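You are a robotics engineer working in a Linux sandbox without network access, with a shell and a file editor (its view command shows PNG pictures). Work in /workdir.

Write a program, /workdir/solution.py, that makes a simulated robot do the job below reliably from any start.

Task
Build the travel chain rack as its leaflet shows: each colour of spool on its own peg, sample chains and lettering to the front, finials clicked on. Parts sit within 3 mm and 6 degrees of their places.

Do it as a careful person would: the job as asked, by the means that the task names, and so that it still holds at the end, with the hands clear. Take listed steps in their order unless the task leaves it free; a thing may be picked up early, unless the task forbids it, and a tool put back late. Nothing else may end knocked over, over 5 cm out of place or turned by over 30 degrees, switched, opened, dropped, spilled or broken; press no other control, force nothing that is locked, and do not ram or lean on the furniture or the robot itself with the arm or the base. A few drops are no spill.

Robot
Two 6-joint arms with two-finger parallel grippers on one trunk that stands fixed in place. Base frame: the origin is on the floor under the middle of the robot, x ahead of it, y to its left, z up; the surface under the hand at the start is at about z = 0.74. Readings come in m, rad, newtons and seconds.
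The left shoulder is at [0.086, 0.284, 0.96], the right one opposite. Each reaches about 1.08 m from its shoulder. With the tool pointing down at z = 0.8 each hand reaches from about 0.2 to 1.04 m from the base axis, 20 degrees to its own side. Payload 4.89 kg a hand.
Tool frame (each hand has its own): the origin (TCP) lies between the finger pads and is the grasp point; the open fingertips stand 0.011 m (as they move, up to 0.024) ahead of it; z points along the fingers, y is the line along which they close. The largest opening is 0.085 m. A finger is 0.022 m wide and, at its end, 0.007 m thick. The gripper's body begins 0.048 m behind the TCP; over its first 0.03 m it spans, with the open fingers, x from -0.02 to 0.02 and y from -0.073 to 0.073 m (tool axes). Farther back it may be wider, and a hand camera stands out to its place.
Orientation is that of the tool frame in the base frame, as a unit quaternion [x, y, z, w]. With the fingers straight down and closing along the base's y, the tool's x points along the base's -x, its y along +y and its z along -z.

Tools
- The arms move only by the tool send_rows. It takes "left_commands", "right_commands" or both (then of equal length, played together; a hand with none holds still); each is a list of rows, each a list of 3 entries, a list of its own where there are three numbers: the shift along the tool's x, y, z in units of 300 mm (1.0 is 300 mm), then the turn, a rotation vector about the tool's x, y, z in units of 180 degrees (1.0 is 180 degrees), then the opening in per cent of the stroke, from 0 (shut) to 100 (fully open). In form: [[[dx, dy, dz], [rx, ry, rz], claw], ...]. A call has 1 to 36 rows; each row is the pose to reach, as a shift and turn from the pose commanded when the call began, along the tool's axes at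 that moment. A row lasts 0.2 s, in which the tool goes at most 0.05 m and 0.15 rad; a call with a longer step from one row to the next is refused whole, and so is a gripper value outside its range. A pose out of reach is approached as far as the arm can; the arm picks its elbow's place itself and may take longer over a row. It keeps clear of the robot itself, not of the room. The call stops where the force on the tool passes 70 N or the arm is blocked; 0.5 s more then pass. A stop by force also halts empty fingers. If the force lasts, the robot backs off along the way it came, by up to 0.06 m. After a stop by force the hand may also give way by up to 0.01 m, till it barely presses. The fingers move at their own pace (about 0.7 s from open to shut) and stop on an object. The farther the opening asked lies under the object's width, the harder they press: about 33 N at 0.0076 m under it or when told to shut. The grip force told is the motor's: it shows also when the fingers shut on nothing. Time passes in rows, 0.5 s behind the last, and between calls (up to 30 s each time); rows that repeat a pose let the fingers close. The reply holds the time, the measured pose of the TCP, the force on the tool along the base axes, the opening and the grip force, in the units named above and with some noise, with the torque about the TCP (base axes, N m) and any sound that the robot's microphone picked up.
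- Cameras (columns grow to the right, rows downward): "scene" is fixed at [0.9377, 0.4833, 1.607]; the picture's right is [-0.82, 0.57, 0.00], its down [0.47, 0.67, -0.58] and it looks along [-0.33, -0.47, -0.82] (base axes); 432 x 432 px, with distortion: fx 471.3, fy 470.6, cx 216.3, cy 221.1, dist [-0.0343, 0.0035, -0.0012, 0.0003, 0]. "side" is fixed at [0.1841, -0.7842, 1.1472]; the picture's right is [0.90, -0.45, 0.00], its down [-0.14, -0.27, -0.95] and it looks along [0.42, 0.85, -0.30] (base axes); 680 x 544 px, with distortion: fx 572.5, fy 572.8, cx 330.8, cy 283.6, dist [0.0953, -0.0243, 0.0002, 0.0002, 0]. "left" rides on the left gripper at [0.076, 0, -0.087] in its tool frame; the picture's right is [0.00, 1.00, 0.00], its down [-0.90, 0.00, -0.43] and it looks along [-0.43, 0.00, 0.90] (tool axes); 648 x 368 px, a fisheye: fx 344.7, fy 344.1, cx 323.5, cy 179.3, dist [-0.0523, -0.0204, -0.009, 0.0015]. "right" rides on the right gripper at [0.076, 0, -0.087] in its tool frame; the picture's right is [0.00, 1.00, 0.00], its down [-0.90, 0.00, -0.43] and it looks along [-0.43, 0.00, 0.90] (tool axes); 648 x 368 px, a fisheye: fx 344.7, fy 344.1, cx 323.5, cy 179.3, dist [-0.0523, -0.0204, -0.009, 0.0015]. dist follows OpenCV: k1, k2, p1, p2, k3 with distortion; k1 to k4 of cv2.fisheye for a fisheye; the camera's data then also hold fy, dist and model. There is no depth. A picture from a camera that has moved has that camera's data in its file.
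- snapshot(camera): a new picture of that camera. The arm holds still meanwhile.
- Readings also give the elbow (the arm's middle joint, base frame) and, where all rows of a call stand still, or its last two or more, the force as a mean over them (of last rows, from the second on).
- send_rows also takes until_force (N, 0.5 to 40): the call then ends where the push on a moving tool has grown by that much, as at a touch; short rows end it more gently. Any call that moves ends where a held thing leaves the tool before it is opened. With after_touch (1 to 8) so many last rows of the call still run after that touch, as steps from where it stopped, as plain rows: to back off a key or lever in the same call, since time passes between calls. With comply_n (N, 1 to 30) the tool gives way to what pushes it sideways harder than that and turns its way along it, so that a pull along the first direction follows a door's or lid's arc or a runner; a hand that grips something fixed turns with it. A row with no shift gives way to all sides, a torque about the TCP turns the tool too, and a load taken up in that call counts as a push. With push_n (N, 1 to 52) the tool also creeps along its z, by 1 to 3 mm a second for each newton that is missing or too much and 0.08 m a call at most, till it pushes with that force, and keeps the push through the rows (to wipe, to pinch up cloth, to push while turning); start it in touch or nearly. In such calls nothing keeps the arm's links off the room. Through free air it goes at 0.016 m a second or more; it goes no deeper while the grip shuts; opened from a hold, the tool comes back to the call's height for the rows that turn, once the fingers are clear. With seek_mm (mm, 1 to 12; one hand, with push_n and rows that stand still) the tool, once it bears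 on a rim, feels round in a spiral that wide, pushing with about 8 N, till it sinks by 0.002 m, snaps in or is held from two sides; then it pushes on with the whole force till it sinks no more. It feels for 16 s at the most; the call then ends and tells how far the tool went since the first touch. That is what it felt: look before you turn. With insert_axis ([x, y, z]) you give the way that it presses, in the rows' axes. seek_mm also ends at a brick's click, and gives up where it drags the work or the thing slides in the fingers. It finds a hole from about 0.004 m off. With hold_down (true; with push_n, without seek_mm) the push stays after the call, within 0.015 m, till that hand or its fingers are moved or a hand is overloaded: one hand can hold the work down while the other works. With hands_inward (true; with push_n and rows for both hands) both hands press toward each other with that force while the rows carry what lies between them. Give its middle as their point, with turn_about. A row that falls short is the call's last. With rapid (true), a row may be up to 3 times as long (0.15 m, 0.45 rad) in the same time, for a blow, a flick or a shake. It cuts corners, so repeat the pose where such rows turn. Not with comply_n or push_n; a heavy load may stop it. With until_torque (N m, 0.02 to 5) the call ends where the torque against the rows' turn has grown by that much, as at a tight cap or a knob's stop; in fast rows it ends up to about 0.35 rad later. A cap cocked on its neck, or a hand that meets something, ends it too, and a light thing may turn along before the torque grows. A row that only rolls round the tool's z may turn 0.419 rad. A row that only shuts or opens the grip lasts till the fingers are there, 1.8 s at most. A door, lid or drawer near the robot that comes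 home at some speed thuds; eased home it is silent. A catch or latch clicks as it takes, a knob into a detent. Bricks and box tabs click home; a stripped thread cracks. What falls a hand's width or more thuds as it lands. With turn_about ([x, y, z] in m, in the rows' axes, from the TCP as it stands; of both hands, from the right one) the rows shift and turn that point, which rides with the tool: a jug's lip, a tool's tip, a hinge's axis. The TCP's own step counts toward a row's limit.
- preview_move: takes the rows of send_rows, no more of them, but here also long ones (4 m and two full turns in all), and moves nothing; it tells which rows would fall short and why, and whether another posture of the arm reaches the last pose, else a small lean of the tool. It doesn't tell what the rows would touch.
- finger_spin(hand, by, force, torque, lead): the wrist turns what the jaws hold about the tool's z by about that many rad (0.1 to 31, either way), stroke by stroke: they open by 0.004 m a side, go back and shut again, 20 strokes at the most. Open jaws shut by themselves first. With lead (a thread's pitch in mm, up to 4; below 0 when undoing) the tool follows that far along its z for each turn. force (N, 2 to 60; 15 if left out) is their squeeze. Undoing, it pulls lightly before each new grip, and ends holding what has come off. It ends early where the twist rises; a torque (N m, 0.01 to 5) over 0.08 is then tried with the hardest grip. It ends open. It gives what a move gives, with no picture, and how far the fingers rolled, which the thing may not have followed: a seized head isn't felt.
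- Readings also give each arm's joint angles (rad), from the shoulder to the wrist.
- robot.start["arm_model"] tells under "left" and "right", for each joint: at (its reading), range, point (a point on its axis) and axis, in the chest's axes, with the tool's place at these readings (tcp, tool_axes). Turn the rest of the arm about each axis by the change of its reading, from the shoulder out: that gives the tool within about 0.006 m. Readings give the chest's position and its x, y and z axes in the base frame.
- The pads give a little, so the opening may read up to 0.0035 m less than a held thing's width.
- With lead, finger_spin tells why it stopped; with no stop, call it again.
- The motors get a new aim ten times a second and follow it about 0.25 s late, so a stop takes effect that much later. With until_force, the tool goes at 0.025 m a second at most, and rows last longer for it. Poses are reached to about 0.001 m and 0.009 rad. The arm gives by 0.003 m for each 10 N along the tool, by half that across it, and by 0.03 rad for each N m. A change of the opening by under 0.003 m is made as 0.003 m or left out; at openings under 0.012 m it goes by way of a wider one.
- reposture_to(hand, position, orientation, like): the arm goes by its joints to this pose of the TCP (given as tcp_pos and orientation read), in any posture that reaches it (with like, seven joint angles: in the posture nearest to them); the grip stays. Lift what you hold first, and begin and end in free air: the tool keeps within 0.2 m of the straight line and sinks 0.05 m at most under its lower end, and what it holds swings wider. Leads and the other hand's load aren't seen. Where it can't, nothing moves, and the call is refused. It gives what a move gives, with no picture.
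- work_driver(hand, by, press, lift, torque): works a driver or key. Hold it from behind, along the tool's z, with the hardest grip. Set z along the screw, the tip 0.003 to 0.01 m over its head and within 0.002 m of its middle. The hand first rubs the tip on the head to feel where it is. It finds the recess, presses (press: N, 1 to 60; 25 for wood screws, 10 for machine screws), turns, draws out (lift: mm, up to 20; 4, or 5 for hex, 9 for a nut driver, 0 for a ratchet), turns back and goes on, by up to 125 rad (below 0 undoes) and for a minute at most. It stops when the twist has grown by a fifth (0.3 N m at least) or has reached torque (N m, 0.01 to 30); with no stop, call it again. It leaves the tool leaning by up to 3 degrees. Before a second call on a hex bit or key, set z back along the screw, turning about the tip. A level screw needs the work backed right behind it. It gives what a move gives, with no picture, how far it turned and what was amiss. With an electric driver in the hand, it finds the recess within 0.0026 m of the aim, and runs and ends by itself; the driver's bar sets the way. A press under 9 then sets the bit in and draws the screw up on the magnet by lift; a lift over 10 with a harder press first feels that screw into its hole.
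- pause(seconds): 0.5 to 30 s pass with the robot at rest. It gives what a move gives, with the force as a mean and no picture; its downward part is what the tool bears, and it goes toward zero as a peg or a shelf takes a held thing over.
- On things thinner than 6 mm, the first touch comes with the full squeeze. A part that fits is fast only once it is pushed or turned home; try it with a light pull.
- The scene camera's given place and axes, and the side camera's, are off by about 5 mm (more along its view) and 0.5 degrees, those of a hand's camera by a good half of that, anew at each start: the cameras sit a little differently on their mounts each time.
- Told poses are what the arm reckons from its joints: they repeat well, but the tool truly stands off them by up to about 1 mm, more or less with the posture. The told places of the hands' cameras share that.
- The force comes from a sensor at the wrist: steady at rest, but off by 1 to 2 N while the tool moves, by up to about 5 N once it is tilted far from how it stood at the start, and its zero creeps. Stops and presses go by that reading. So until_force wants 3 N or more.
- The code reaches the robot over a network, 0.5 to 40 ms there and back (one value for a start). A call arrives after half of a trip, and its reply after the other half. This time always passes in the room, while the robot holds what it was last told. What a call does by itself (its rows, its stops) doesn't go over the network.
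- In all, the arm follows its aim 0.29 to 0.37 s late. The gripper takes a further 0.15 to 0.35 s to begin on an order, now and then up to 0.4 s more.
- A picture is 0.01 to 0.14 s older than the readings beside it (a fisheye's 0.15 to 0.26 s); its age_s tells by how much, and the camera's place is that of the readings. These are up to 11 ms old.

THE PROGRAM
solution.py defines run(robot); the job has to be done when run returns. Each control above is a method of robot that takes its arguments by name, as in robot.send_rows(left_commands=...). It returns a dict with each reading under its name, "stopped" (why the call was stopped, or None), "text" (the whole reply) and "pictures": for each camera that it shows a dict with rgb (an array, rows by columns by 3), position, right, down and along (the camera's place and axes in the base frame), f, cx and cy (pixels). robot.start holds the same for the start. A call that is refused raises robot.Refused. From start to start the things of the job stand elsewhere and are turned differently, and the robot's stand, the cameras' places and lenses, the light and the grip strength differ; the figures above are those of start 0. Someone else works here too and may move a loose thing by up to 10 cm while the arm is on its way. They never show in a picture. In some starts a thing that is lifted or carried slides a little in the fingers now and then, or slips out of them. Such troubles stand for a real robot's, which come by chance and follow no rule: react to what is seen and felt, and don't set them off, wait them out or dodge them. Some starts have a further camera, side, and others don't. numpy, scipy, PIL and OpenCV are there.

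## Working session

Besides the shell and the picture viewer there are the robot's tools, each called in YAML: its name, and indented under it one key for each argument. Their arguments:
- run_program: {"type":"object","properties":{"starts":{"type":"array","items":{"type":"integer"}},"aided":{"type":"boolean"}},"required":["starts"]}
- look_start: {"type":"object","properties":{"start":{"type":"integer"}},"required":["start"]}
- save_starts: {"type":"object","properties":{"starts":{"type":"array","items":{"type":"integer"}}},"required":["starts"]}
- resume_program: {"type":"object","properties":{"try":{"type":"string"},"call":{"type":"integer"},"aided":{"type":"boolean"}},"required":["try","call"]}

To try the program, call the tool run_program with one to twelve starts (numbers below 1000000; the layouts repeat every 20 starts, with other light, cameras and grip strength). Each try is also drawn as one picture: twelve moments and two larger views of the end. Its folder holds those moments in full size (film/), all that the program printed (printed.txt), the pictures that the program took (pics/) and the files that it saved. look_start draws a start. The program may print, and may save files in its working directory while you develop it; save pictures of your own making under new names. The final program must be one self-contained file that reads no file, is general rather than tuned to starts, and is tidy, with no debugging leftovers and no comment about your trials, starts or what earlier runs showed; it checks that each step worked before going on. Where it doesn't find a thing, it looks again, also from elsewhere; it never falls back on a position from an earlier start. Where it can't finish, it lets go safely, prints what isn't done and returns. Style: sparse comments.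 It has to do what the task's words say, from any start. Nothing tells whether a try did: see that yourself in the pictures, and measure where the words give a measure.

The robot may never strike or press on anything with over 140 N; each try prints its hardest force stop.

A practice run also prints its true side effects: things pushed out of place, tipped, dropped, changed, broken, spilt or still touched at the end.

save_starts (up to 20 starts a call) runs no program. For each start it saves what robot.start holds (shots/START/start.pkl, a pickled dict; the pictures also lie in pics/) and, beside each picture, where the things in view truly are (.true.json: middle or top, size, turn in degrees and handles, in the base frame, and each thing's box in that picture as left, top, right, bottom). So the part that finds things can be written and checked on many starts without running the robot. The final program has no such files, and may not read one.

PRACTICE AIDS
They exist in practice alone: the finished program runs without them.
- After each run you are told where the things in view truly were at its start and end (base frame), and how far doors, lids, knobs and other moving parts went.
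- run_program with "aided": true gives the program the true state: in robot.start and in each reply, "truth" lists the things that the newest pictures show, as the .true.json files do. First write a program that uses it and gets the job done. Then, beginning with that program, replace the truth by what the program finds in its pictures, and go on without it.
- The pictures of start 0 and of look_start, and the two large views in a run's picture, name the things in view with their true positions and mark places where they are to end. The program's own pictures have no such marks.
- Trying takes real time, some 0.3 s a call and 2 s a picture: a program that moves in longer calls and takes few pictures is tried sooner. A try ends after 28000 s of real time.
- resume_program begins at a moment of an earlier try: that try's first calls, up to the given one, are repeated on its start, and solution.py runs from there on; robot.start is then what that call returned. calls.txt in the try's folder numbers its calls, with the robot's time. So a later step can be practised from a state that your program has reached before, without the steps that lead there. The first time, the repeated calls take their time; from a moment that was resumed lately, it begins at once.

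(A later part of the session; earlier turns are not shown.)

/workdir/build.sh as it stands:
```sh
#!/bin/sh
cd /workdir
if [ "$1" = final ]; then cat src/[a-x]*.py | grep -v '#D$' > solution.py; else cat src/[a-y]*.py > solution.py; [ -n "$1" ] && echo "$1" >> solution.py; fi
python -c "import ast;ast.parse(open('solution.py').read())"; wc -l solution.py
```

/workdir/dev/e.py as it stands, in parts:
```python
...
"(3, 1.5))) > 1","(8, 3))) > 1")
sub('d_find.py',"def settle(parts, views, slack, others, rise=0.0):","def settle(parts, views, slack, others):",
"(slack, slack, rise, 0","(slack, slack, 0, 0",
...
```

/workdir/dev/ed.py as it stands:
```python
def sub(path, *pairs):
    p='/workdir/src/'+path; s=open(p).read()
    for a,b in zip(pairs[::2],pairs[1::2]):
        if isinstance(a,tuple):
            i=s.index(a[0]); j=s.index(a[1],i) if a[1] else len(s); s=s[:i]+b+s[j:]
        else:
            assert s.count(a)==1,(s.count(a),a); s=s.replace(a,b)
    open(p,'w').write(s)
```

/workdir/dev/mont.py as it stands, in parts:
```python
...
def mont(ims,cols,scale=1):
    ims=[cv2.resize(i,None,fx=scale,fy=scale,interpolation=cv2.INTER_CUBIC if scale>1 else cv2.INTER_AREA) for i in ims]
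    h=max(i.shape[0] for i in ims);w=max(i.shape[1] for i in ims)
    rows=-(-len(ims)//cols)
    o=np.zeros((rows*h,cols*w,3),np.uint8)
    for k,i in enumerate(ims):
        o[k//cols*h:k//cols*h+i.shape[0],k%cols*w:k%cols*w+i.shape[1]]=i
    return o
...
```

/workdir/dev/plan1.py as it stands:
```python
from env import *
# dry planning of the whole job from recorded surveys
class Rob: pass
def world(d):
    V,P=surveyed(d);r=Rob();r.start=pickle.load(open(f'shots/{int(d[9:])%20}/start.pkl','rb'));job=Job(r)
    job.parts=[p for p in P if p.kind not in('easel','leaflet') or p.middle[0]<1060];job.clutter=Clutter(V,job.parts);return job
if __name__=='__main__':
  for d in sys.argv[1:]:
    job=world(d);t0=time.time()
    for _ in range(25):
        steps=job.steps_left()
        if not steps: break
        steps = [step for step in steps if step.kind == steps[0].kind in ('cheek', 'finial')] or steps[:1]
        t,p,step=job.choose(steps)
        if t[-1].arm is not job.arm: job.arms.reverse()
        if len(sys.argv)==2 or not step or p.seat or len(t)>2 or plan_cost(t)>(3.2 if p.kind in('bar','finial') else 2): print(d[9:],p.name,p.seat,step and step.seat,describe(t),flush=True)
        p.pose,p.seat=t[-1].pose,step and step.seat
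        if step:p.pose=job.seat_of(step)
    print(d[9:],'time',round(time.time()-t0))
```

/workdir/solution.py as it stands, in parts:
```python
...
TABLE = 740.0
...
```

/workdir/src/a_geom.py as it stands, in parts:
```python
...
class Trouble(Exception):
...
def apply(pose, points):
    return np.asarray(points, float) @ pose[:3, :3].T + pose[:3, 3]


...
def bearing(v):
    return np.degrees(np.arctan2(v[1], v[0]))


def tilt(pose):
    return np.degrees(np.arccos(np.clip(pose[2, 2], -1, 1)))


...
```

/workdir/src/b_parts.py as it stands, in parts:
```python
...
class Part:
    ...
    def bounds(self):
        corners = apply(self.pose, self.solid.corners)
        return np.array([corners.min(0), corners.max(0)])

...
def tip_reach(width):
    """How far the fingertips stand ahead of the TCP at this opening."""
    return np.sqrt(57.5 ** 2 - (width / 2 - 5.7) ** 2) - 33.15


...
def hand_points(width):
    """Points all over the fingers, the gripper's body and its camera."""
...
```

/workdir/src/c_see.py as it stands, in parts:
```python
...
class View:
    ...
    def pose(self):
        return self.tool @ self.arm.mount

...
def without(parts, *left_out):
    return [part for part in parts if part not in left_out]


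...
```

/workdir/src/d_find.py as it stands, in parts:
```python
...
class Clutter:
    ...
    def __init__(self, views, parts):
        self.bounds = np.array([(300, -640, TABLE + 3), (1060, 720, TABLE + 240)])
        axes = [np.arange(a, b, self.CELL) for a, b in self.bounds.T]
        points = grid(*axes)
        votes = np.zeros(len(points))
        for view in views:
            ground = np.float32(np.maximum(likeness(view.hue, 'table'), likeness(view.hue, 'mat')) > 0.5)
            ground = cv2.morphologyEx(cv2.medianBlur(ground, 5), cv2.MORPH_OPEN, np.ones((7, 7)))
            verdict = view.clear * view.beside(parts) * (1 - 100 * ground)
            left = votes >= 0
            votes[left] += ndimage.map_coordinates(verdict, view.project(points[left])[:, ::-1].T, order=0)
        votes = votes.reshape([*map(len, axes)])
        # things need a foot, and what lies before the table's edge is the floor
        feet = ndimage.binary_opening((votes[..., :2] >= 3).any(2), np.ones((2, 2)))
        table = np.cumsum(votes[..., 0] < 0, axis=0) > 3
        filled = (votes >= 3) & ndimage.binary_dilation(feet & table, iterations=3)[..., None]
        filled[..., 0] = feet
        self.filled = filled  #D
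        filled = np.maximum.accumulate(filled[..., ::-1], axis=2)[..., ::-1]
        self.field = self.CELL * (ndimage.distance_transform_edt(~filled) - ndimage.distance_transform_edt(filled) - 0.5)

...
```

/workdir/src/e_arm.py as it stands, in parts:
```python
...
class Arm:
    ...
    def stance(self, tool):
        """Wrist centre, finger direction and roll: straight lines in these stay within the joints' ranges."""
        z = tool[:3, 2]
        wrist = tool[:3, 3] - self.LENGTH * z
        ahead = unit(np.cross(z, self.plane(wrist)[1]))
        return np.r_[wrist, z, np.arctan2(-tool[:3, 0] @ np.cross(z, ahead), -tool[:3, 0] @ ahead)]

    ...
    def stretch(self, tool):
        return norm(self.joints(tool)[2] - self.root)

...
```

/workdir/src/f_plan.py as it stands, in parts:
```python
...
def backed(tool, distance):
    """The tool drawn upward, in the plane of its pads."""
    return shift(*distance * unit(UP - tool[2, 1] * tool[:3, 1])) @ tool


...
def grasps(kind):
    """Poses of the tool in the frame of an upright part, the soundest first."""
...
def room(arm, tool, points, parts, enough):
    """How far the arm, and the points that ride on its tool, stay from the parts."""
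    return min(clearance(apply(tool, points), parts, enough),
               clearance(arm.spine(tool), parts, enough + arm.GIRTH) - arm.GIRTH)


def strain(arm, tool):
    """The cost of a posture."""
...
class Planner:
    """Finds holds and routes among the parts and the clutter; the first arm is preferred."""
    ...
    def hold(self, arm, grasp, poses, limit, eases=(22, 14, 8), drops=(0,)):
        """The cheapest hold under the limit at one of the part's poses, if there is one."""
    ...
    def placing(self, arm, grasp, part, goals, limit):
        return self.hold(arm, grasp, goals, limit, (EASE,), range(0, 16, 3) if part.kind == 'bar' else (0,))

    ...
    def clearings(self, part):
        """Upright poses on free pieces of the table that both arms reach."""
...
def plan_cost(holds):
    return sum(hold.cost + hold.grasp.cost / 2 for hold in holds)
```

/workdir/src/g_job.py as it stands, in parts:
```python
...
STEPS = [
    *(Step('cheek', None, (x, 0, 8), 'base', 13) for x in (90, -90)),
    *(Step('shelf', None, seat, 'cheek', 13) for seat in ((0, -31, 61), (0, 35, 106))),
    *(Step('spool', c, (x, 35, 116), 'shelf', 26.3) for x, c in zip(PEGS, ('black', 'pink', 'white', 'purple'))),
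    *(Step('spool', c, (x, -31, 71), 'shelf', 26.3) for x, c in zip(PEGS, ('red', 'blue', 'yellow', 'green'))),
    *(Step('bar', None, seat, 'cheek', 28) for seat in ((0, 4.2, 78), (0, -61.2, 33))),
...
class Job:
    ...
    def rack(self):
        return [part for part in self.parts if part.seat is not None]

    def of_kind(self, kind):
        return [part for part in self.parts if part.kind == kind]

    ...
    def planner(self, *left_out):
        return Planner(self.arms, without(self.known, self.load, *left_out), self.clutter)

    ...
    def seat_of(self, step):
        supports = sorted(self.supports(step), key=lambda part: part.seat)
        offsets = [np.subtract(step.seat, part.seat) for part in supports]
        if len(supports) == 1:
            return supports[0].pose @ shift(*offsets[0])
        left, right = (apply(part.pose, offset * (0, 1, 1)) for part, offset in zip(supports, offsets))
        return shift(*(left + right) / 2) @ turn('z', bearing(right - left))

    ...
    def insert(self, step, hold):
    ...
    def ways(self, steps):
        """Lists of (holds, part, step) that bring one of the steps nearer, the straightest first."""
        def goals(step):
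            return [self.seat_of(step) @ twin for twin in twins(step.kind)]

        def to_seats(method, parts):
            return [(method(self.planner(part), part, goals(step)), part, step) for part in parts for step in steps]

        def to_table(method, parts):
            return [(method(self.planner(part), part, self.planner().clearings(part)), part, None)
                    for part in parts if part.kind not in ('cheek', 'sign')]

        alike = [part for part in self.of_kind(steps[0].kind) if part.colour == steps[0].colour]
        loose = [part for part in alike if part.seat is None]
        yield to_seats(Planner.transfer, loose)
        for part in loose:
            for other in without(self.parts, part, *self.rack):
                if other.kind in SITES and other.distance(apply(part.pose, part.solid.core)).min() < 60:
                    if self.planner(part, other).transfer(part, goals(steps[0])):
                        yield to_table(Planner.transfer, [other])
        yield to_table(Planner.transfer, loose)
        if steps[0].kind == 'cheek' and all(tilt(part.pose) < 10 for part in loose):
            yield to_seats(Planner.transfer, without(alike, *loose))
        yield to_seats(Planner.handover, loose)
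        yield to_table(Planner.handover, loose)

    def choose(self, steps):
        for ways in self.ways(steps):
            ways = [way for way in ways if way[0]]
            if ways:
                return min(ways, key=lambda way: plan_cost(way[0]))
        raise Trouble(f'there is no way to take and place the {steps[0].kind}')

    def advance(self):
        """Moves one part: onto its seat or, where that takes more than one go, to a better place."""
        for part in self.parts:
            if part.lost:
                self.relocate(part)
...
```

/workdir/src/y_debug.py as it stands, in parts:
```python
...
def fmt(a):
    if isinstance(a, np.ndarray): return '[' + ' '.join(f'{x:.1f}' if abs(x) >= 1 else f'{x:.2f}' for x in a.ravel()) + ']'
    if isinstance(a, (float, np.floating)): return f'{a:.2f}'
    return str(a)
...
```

View /workdir/v/c.png

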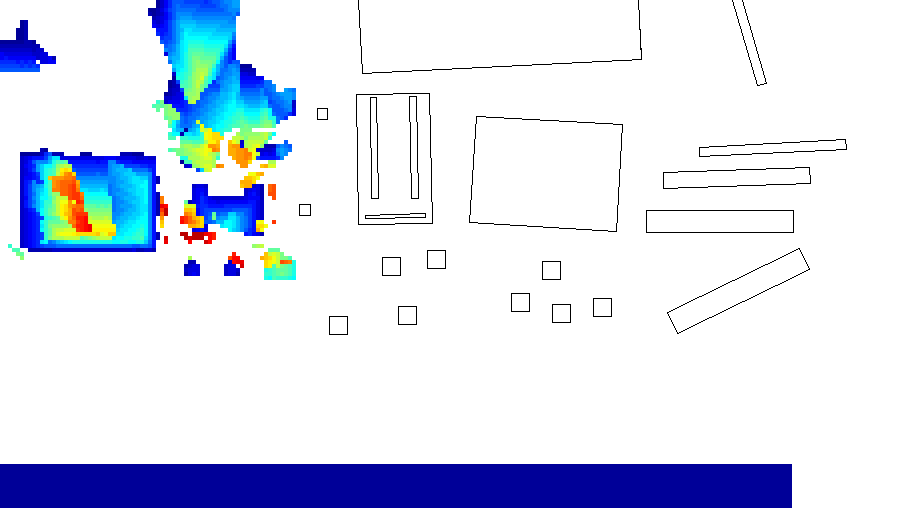

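View /workdir/v/a.png

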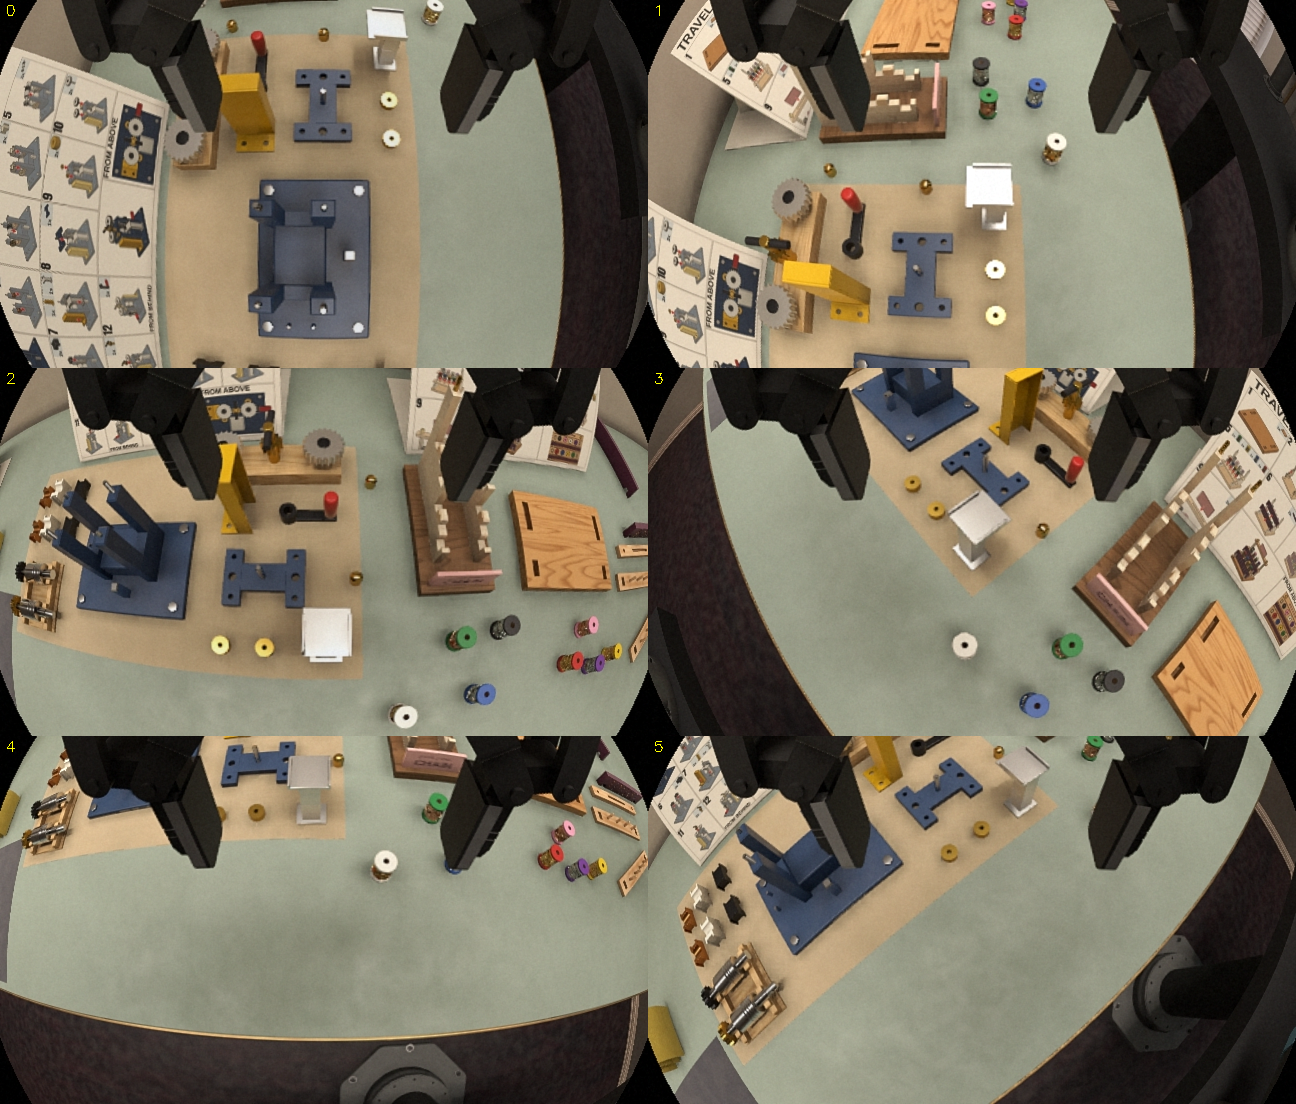

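```bash
cd /workdir && export OMP_NUM_THREADS=1 && cat > dev/clut2.py <<'E'
from plan1 import *
ims=[]
def pic(job,filled):
    c=job.clutter
    h=(filled*np.arange(1,filled.shape[2]+1)).max(2)
    im=cv2.applyColorMap((h*6).astype(np.uint8),cv2.COLORMAP_JET);im[h==0]=255
    im=cv2.resize(im,None,fx=3,fy=3,interpolation=cv2.INTER_NEAREST)
    for p in job.parts:
        q=((apply(p.pose,p.solid.corners)-c.bounds[0])[:,:2]/6*3+1.5)[:,::-1]
        cv2.polylines(im,[cv2.convexHull(q.astype(np.int32))],True,(0,0,0),1)
    return np.ascontiguousarray(im[::-1,::-1][:290,:320])
for d in sys.argv[1:]:
    job=world(d);f=job.clutter.filled
    ims.append(pic(job,f))
    g=ndimage.binary_propagation(f*(np.arange(f.shape[2])<2),np.ones((3,3,3)),f)
    ims.append(pic(job,g));cv2.putText(ims[-1],d[9:],(5,285),0,.5,(0,0,0),1)
cv2.imwrite('v/c.png',mont(ims,4))
E
python dev/clut2.py 011_start55 011_start44 011_start46 011_start58 011_start59 011_start40 011_start54 011_start49; cat v/det9.txt
```

```text
011_start40 64 [] [('e', 0), ('f', 0), ('f', 0)] [1.0, 0.98, 0.63, 0.53] ['9.40', '0.73', '-0.51', '-0.55']
```

View /workdir/v/c.png

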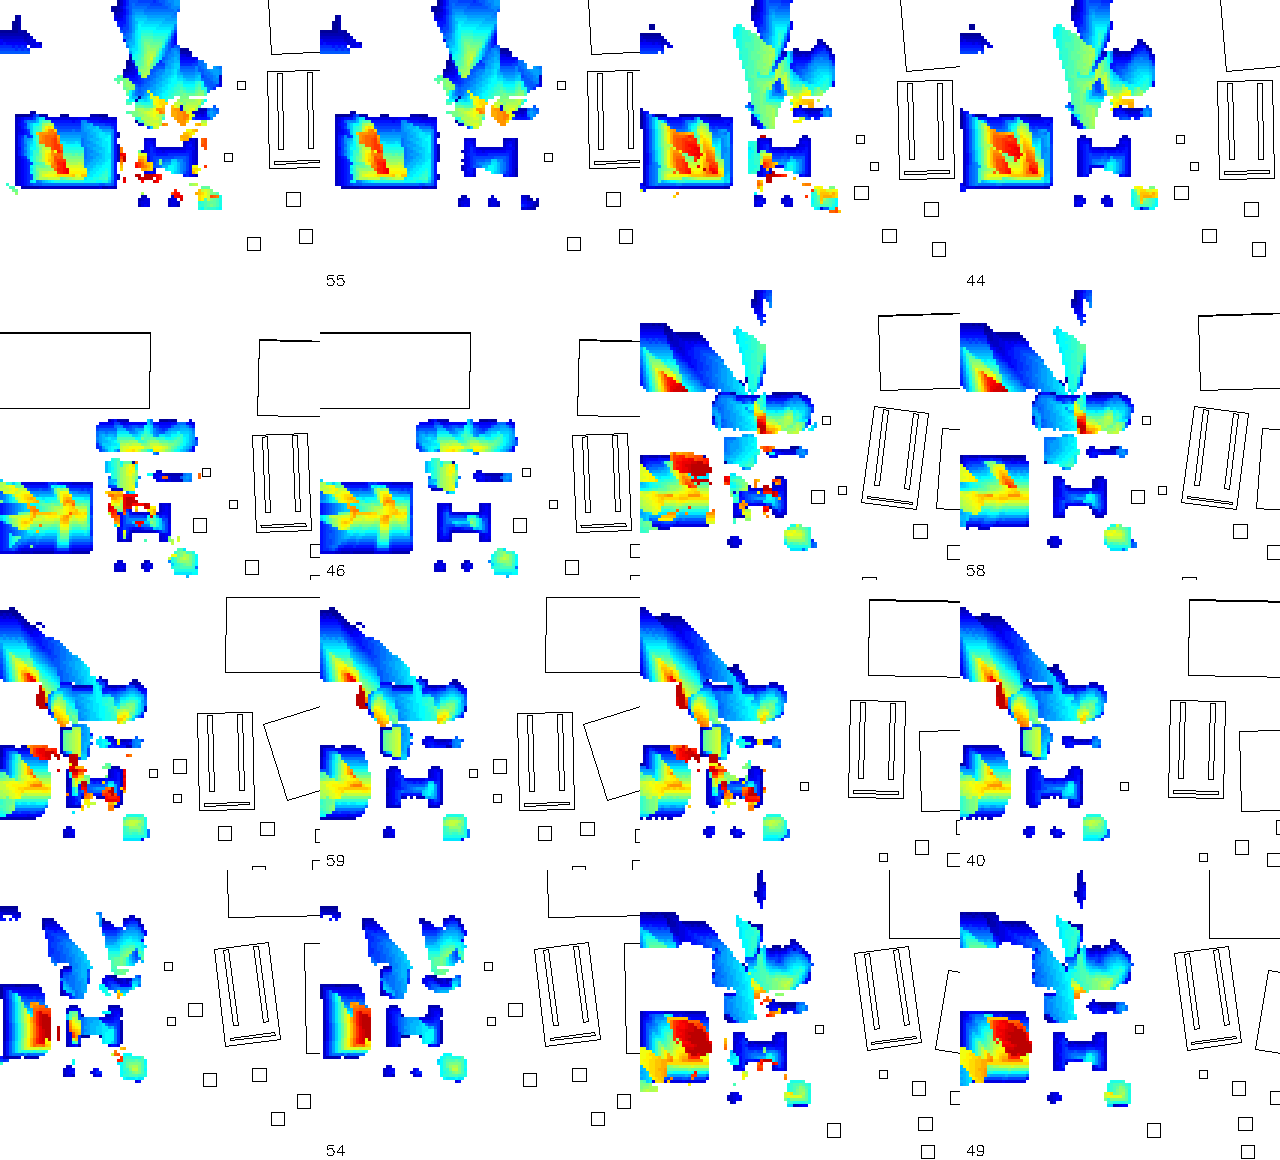

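```bash
cd /workdir && export OMP_NUM_THREADS=1 && pgrep -af det9; cat v/det9.txt; python - <<'E'
import sys;sys.path.insert(0,'dev')
from ed import sub
sub('d_find.py',"        self.filled = filled  #D","        self.filled, self.votes = filled, votes  #D")
E
cat > dev/clut3.py <<'E'
from plan1 import *
for d in sys.argv[1:]:
    job=world(d);f=job.clutter.filled;v=job.clutter.votes
    L,n=ndimage.label(f,np.ones((3,3,3)))
    out=[]
    for k in range(1,n+1):
        i=np.argwhere(L==k)
        if i[:,2].min()>1 and (len(i)>40 or v[L==k].max()>4): out.append(f'{fmt(i.mean(0)*6+job.clutter.bounds[0])} n{len(i)} z{i[:,2].min()*6} v{v[L==k].mean():.1f}/{(v[L==k]>=5).sum()}')
    print(d,*out,sep='\n  ')
E
python dev/clut3.py 011_start55 011_start44 011_start46 011_start58 011_start59 011_start40 011_start54 011_start49 011_start42 011_start48 011_start51 011_start56
```

```text
011_start40 64 [] [('e', 0), ('f', 0), ('f', 0)] [1.0, 0.98, 0.63, 0.53] ['9.40', '0.73', '-0.51', '-0.55']
011_start44 53 [] [('e', 0), ('f', 0), ('f', 0)] [0.99, 0.98, 0.6, 0.51] ['5.59', '0.83', '0.62', '-0.90']
011_start55
  [663.4 300.5 836.0] n308 z54 v6.0/271
  [645.0 292.0 793.0] n6 z36 v8.2/6
  [671.5 315.2 890.4] n50 z126 v4.0/0
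  [672.0 434.0 875.0] n1 z132 v5.0/1
  [690.0 328.8 862.5] n13 z96 v4.7/9
  [703.8 422.9 961.6] n49 z198 v3.0/0
  [735.5 433.7 896.0] n161 z102 v3.8/35
  [745.3 475.3 917.3] n76 z138 v3.0/0
  [735.0 398.0 860.0] n2 z114 v5.0/2
  [819.0 357.0 883.0] n6 z132 v4.7/4
  [828.0 344.0 863.0] n1 z120 v5.0/1
011_start44
  [672.0 488.0 833.0] n1 z90 v5.0/1
  [690.0 380.0 887.0] n1 z144 v5.0/1
  [704.0 454.2 961.9] n49 z198 v3.0/0
  [737.2 477.9 869.8] n236 z72 v3.6/42
011_start46
  [526.8 374.0 887.0] n5 z138 v4.6/3
  [564.0 470.0 866.0] n2 z120 v5.0/2
  [570.0 470.0 881.0] n1 z138 v5.0/1
  [576.0 470.0 893.0] n1 z150 v5.0/1
  [599.0 487.5 835.0] n12 z84 v4.8/9
  [609.9 489.8 937.9] n46 z162 v3.0/0
  [633.5 473.7 907.0] n521 z72 v3.2/31
  [690.0 418.0 835.0] n3 z90 v7.0/3
011_start58
  [673.0 524.3 844.1] n88 z72 v3.1/0
  [713.9 618.7 946.7] n355 z156 v3.0/0
  [732.0 455.6 831.8] n5 z84 v6.0/5
011_start59
  [627.6 499.3 942.3] n67 z174 v3.0/0
  [637.5 547.2 942.0] n44 z162 v3.0/0
  [673.8 565.5 880.4] n376 z72 v3.1/0
  [688.2 504.2 848.2] n13 z90 v4.2/4
  [715.0 631.1 945.0] n161 z168 v3.0/0
  [732.7 513.5 819.9] n49 z54 v4.4/31
011_start40
  [628.3 500.4 939.3] n61 z168 v3.0/0
  [638.1 546.9 940.7] n45 z162 v3.0/0
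  [673.8 564.9 878.9] n413 z72 v3.2/0
  [688.4 504.8 850.2] n15 z90 v3.9/2
  [713.7 627.5 946.9] n169 z168 v3.0/0
  [733.7 514.3 822.3] n55 z54 v3.9/14
011_start54
  [745.7 570.4 864.6] n279 z66 v3.0/0
011_start49
  [623.3 705.6 861.8] n59 z102 v3.0/0
011_start42
  [614.9 403.5 836.4] n483 z54 v6.6/437
  [623.7 704.9 860.1] n61 z96 v3.0/0
  [664.5 694.7 885.0] n175 z96 v3.0/0
  [702.0 470.0 863.0] n1 z120 v5.0/1
  [768.0 458.0 848.0] n2 z102 v5.0/2
011_start48
  [552.0 518.0 791.0] n1 z48 v5.0/1
  [639.7 575.3 942.8] n63 z162 v3.0/0
  [710.7 640.0 947.0] n43 z192 v3.0/0
  [736.4 557.9 873.3] n118 z66 v3.0/0
011_start51
  [588.0 530.0 818.0] n2 z72 v4.5/1
  [638.8 573.7 942.2] n62 z162 v3.0/0
  [675.7 590.3 889.0] n563 z66 v3.0/0
  [710.9 639.3 950.8] n51 z192 v3.0/0
  [736.9 560.3 875.6] n79 z90 v3.0/0
011_start56
  [702.7 461.3 964.7] n45 z192 v3.0/0
  [743.2 494.5 829.1] n81 z78 v3.2/7
  [735.4 466.7 897.3] n163 z108 v3.0/0
  [735.0 434.0 866.0] n2 z120 v5.0/2
```

```bash
cd /workdir && export OMP_NUM_THREADS=1 && pkill -f det9; cat v/det9.txt; python - <<'E'
import sys;sys.path.insert(0,'dev')
from ed import sub
sub('d_find.py',("        filled = (votes >= 3) & ndimage.binary_dilation","        filled[..., 0] = feet"),
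"""        filled = (votes >= 3) & ndimage.binary_dilation(feet & table, iterations=3)[..., None]
        sure = (axes[2] < TABLE + 12) | ndimage.binary_erosion(votes >= 5)
        filled = ndimage.binary_propagation(sure & filled, np.ones((3, 3, 3)), filled)
""")
E
(python dev/plan1.py 011_start55 011_start56 011_start44 011_start46  > v/p1.txt 2>&1 &); python dev/plan1.py 011_start48 011_start49 011_start51 011_start58 011_start59; sleep 20; cat v/p1.txt
```

```text
011_start40 64 [] [('e', 0), ('f', 0), ('f', 0)] [1.0, 0.98, 0.63, 0.53] ['9.40', '0.73', '-0.51', '-0.55']
011_start44 53 [] [('e', 0), ('f', 0), ('f', 0)] [0.99, 0.98, 0.6, 0.51] ['5.59', '0.83', '0.62', '-0.90']
48 time 52
49 time 24
51 time 14
58 time 37
59 time 24
55 bar None None cost 1.44 right [-40.0 0.00 42.0] (c0.4 lean 10 open 36 drop 0 roll -24 str 790) (c0.0 lean 10 open 20 drop 0 roll -17 str 427)
55 finial None (90, 66, 205) cost 3.81 left [8.3 0.00 17.8] (c0.1 lean 45 open 38 drop 0 roll 110 str 705) (c0.9 lean 45 open 22 drop 0 roll -164 str 748)
55 time 38
Traceback (most recent call last):
  File "/workdir/dev/plan1.py", line 14, in <module>
    t,p,step=job.choose(steps)
             ~~~~~~~~~~^^^^^^^
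  File "/workdir/src/g_job.py", line 351, in choose
    raise Trouble(f'there is no way to take and place the {steps[0].kind}')
env.Trouble: there is no way to take and place the cheek
```

```bash
cd /workdir && export OMP_NUM_THREADS=1 && (python dev/plan1.py 011_start44 011_start46  > v/p1.txt 2>&1 &); cat > dev/p56.py <<'E'
from plan1 import *
job=world(sys.argv[1])
print(job.rack[0].pose)
for p in job.parts: 
    if p.kind in('stand','cheek','easel','leaflet'): print(p.name,p.middle,bearing(p.pose[:,0]))
for f in job.of_kind('cheek'):
  for step in STEPS[:2]:
    print(f.middle,job.seat_of(step)[:3,3])
    pl=job.planner(f)
    goals=[job.seat_of(step)]
    for arm in job.arms:
        A={};B={}
        for g in grasps('cheek'):
            a=pl.hold(arm,g,[f.pose],99);b=pl.placing(arm,g,f,goals,99)
            key=(round(g.tool[0,1]),round(np.degrees(np.arcsin(g.tool[1,2]))))
            if a: A[key]=round(min(A.get(key,99),a.cost),1)
            if b: B[key]=round(min(B.get(key,99),b.cost),1)
        print('  ',arm.side,'take',{k:float(v) for k,v in sorted(A.items())},'\n      place',{k:float(v) for k,v in sorted(B.items())})
E
python dev/p56.py 011_start56; cat v/p1.txt
```

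```text
[[ -0.04  -1.     0.   790.86]
 [  1.    -0.04   0.   -38.82]
 [ -0.     0.     1.   740.  ]
 [  0.     0.     0.     1.  ]]
stand [844.08 176.9  749.5 ] -95.14007110802146
cheek [863.8  204.94 848.8 ] -95.02819739854613
cheek [858.51 145.37 848.8 ] -95.14466712556057
easel [1042.44  -53.89  742.  ] -90.8369542242116
leaflet [1042.99  -53.9   872.85] -90.8369542242116
[863.8  204.94 848.8 ] [787.54  51.11 748.  ]
   left take {(-1, -10): 0.2, (-1, 0): 0.0, (-1, 10): 0.0, (-1, 20): 0.6, (-1, 30): 0.2, (-1, 45): 1.0} 
      place {(-1, -10): 0.3, (-1, 0): 0.3, (-1, 10): 0.3, (-1, 20): 0.6, (1, 10): 0.4}
   right take {(-1, 30): 0.5, (-1, 45): 0.2, (1, 30): 0.7, (1, 45): 0.4} 
      place {(-1, -10): 0.3, (-1, 0): 0.6}
[863.8  204.94 848.8 ] [ 794.17 -128.76  748.  ]
   left take {(-1, -10): 0.2, (-1, 0): 0.0, (-1, 10): 0.0, (-1, 20): 0.6, (-1, 30): 0.2, (-1, 45): 1.0} 
      place {}
   right take {(-1, 30): 0.5, (-1, 45): 0.2, (1, 30): 0.7, (1, 45): 0.4} 
      place {(1, 10): 0.1, (1, 20): 0.4, (1, 30): 0.5}
[858.51 145.37 848.8 ] [787.54  51.11 748.  ]
   left take {(-1, -10): 0.2, (-1, 0): 0.0, (-1, 10): 0.0, (-1, 20): 0.0, (-1, 30): 0.0, (-1, 45): 0.3} 
      place {(-1, -10): 0.3, (-1, 0): 0.3, (-1, 10): 0.3, (-1, 20): 0.6, (1, 10): 0.4}
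   right take {(-1, 20): 0.3, (-1, 30): 0.0, (-1, 45): 0.0, (1, 20): 0.5, (1, 30): 0.2, (1, 45): 0.2} 
      place {(-1, -10): 0.3, (-1, 0): 0.6}
[858.51 145.37 848.8 ] [ 794.17 -128.76  748.  ]
   left take {(-1, -10): 0.2, (-1, 0): 0.0, (-1, 10): 0.0, (-1, 20): 0.0, (-1, 30): 0.0, (-1, 45): 0.3} 
      place {}
   right take {(-1, 20): 0.3, (-1, 30): 0.0, (-1, 45): 0.0, (1, 20): 0.5, (1, 30): 0.2, (1, 45): 0.2} 
      place {(1, 10): 0.1, (1, 20): 0.4, (1, 30): 0.5}
```

```bash
cd /workdir && export OMP_NUM_THREADS=1 && cat v/p1.txt; python - <<'E'
import sys;sys.path.insert(0,'dev')
from ed import sub
sub('g_job.py',("    def choose(self, steps):","        raise Trouble(f'there is no way to take"),
"""    def choose(self, steps):
        def cost(holds, part, step):
            # of a pair, the harder one goes first, and leaves a way for the other
            rest = [plan_cost(way[0]) for way in ways if way[1] is not part and way[2] is not step]
            return 0.9 * plan_cost(holds) + min(rest, default=20)

        for ways in self.ways(steps):
            ways = [way for way in ways if way[0]]
            if ways:
                return min(ways, key=lambda way: cost(*way))
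""")
E
./build.sh; (python dev/plan1.py 011_start54 011_start42 > v/p1.txt 2>&1 &); python dev/plan1.py 011_start56; cat v/p1.txt
```

```text
44 rail None (0, 66, 191) cost 2.08 right [-40.0 0.00 13.3] (c0.1 lean 10 open 46 drop 0 roll -95 str 606) (c0.6 lean 10 open 30 drop 0 roll -79 str 787)
1629 solution.py
56 cheek None (90, 0, 8) cost 0.98 left [0.00 10.0 75.0] (c0.1 lean 10 open 32 drop 0 roll -1 str 695) (c0.3 lean 10 open 16 drop 0 roll 162 str 748)
54 cheek None (90, 0, 8) cost 2.60 right [0.00 -5.0 75.0] (c0.3 lean 30 open 32 drop 0 roll 24 str 778) (c0.5 lean 30 open 16 drop 0 roll -78 str 789)Traceback (most recent call last):
  File "/workdir/dev/plan1.py", line 14, in <module>
    t,p,step=job.choose(steps)
             ~~~~~~~~~~^^^^^^^
  File "/workdir/src/g_job.py", line 356, in choose
    raise Trouble(f'there is no way to take and place the {steps[0].kind}')
env.Trouble: there is no way to take and place the cheek
```

```bash
cd /workdir && export OMP_NUM_THREADS=1 && cat > dev/p56.py <<'E'
from plan1 import *
job=world(sys.argv[1])
f=job.of_kind('cheek')[1];step=STEPS[1];pl=job.planner(f);arm=job.arms[1]
goals=[job.seat_of(step)]
for g in grasps('cheek'):
    key=(round(g.tool[0,1]),round(np.degrees(np.arcsin(g.tool[1,2]))))
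    if key[0]==1 and key[1] in (20,30) or key[0]==-1 and key[1]==30:
        out=[]
        for p in (f.pose,goals[0]):
            t=p@g.tool
            rooms={q.kind:round(min(room(arm,backed(t,l),hand_points(16),[q],30) for l in (0,20,45))) for q in pl.parts}
            out+=[fmt(strain(arm,t)),round(np.degrees(arm.stance(t)[6])),round(arm.stretch(t)),{k:v for k,v in rooms.items() if v<30}]
        print(key,fmt(apply(g.tool,(0,0,tip_reach(10)-11))),fmt(g.cost),*out)
E
python dev/p56.py 011_start56; cat v/p1.txt
```

```text
(1, 20) [0.00 -5.0 65.0] 1.39 inf -146 807 {'cheek': 8} 0.40 8 783 {}
(1, 20) [0.00 -5.0 75.0] 1.41 inf -146 808 {'cheek': 11} 0.43 8 785 {}
(-1, 30) [0.00 10.0 65.0] 1.52 0.45 33 792 {'cheek': 3} inf -173 814 {}
(1, 30) [0.00 10.0 65.0] 1.52 0.66 -147 792 {'cheek': 3} inf 7 814 {}
(-1, 30) [0.00 25.0 75.0] 1.54 inf 32 803 {'cheek': 4} inf -173 801 {}
(-1, 30) [0.00 10.0 75.0] 1.57 0.46 33 792 {'cheek': 8} inf -173 816 {}
(1, 30) [0.00 10.0 75.0] 1.57 0.68 -147 792 {'cheek': 8} inf 7 816 {}
(1, 20) [0.00 -5.0 88.0] 1.58 inf -146 809 {'cheek': 21} 0.46 8 787 {}
(-1, 30) [0.00 25.0 88.0] 1.67 inf 32 804 {'cheek': 12} inf -173 804 {}
(1, 30) [0.00 25.0 88.0] 1.67 inf -148 804 {'cheek': 12} inf 7 804 {}
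(-1, 30) [0.00 40.0 75.0] 1.68 inf 32 814 {'cheek': 3} inf -172 787 {}
(-1, 30) [0.00 40.0 88.0] 1.82 inf 32 815 {'cheek': 9} inf -172 789 {}
(1, 30) [0.00 40.0 88.0] 1.82 inf -148 815 {'cheek': 9} 0.49 8 789 {}
(-1, 30) [0.00 -5.0 75.0] 1.83 0.33 33 782 {'cheek': 12} inf -173 830 {}
(1, 30) [0.00 -5.0 75.0] 1.83 0.54 -147 782 {'cheek': 12} inf 7 830 {}
(-1, 30) [0.00 -5.0 65.0] 1.84 0.31 33 781 {'cheek': 8} inf -173 828 {}
(1, 30) [0.00 -5.0 65.0] 1.84 0.53 -147 781 {'cheek': 8} inf 7 828 {}
(1, 20) [0.00 -25.0 42.0] 1.87 0.65 -145 791 {'stand': 15, 'cheek': 9} inf 8 799 {'base': 15}
(1, 20) [0.00 -15.0 75.0] 1.89 inf -146 800 {'cheek': 14} inf 8 794 {}
(-1, 30) [0.00 10.0 88.0] 1.90 0.48 33 793 {'cheek': 15} inf -173 818 {}
(1, 30) [0.00 10.0 88.0] 1.90 0.70 -147 793 {'cheek': 15} inf 7 818 {}
(1, 20) [0.00 -15.0 65.0] 1.92 inf -146 799 {'cheek': 8} 0.52 8 793 {}
(1, 30) [0.00 -5.0 88.0] 2.02 0.56 -147 782 {'cheek': 21} inf 7 832 {}
(-1, 30) [0.00 -5.0 88.0] 2.02 0.35 33 782 {'cheek': 21} inf -173 832 {}
(-1, 30) [0.00 -15.0 42.0] 2.10 0.20 34 773 {'stand': 14, 'cheek': 8} inf -173 835 {'base': 14}
(1, 30) [0.00 -15.0 42.0] 2.10 0.42 -146 773 {'stand': 14, 'cheek': 8} inf 7 835 {'base': 14}
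(1, 20) [0.00 -25.0 65.0] 2.16 0.69 -145 792 {'cheek': 14} inf 8 802 {}
(1, 20) [0.00 -35.0 42.0] 2.19 0.56 -145 784 {'stand': 15, 'cheek': 11} inf 8 809 {'base': 15}
(-1, 30) [0.00 -25.0 42.0] 2.33 0.12 34 766 {'stand': 14, 'cheek': 9} inf -173 845 {'base': 14}
(1, 30) [0.00 -25.0 42.0] 2.33 0.33 -146 766 {'stand': 14, 'cheek': 9} inf 7 845 {'base': 14}
(-1, 30) [0.00 -15.0 65.0] 2.34 0.23 34 774 {'cheek': 11} inf -173 838 {}
(1, 30) [0.00 -15.0 65.0] 2.34 0.44 -146 774 {'cheek': 11} inf 7 838 {}
(1, 20) [0.00 -35.0 65.0] 2.42 0.60 -145 785 {'cheek': 23} inf 8 812 {}
(-1, 30) [0.00 -25.0 65.0] 2.53 0.14 34 767 {'cheek': 19} inf -173 848 {}
(1, 30) [0.00 -25.0 65.0] 2.53 0.35 -146 767 {'cheek': 19} inf 7 848 {}
(-1, 30) [0.00 -35.0 42.0] 2.61 0.03 35 759 {'stand': 14, 'cheek': 12} inf -173 854 {'base': 14}
(1, 30) [0.00 -35.0 42.0] 2.61 0.24 -145 759 {'stand': 14, 'cheek': 12} inf 7 854 {'base': 14}
(1, 20) [0.00 -45.0 42.0] 2.73 0.47 -144 777 {'stand': 15, 'cheek': 13} inf 8 818 {'base': 15}
(-1, 30) [0.00 -35.0 65.0] 2.73 0.05 35 760 {'cheek': 28} inf -173 857 {}
(1, 30) [0.00 -35.0 65.0] 2.73 0.27 -145 760 {'cheek': 28} inf 7 857 {}
(1, 20) [0.00 -15.0 88.0] 2.86 inf -146 802 {'cheek': 25} inf 8 797 {}
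(-1, 30) [0.00 -15.0 75.0] 2.99 0.24 34 774 {'cheek': 16} inf -173 840 {}
(1, 30) [0.00 -15.0 75.0] 2.99 0.45 -146 774 {'cheek': 16} inf 7 840 {}
(-1, 30) [0.00 -45.0 42.0] 3.12 0.01 35 753 {'stand': 14, 'cheek': 11, 'sign': 22} inf -173 864 {'base': 14}
(1, 30) [0.00 -45.0 42.0] 3.12 0.22 -145 753 {'stand': 14, 'cheek': 11, 'sign': 22} inf 7 864 {'base': 14}
(1, 30) [0.00 -15.0 88.0] 3.84 0.47 -146 775 {'cheek': 26} inf 7 842 {}
(-1, 30) [0.00 -15.0 88.0] 3.84 0.26 34 775 {'cheek': 26} inf -173 842 {}
(-1, 30) [0.00 -45.0 65.0] 6.49 0.01 35 753 {} inf -173 867 {}
(1, 30) [0.00 -45.0 65.0] 6.49 0.22 -145 753 {} inf 7 867 {}
(1, 20) [0.00 -45.0 65.0] 6.58 0.51 -144 778 {} inf 8 821 {}
54 cheek None (90, 0, 8) cost 2.60 right [0.00 -5.0 75.0] (c0.3 lean 30 open 32 drop 0 roll 24 str 778) (c0.5 lean 30 open 16 drop 0 roll -78 str 789)
```

```bash
cd /workdir && export OMP_NUM_THREADS=1 && pkill -f plan1; python - <<'E'
import sys;sys.path.insert(0,'dev')
from ed import sub
sub('g_job.py',("            return [(method(self.planner(part), part, self.planner().clearings(part)), part, None)","\n        alike ="),
"""            return [(method(self.planner(part), part, self.planner().clearings(part)), part, None) for part in parts]
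""",
"""        yield to_table(Planner.transfer, loose)
        if steps[0].kind == 'cheek' and all(tilt(part.pose) < 10 for part in loose):
            yield to_seats(Planner.transfer, without(alike, *loose))
""","""        if steps[0].kind == 'cheek' and all(tilt(part.pose) < 10 for part in loose):
            yield to_seats(Planner.transfer, without(alike, *loose))
        yield to_table(Planner.transfer, loose)
""")
E
./build.sh; python dev/plan1.py 011_start56 011_start46 & python dev/plan1.py 011_start42 011_start44; wait
```

```text
1628 solution.py
42 cheek (-90, 0, 8) (90, 0, 8) cost 1.46 right [0.00 10.0 65.0] (c0.2 lean 10 open 32 drop 0 roll -153 str 666) (c0.7 lean 10 open 16 drop 0 roll -142 str 788)
56 cheek None None cost 0.58 left [0.00 10.0 65.0] (c0.0 lean 10 open 32 drop 0 roll -5 str 706) (c0.0 lean 10 open 16 drop 0 roll 57 str 491)
56 white spool None (20, 35, 116) cost 2.48 left [0.00 0.00 41.0] (c0.9 lean 20 open 49 drop 0 roll -113 str 569) (c0.0 lean 20 open 33 drop 0 roll 37 str 654)
42 time 27
44 rail None (0, 66, 191) cost 2.08 right [-40.0 0.00 13.3] (c0.1 lean 10 open 46 drop 0 roll -95 str 606) (c0.6 lean 10 open 30 drop 0 roll -79 str 787)
44 time 38
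56 time 60
46 time 42
```

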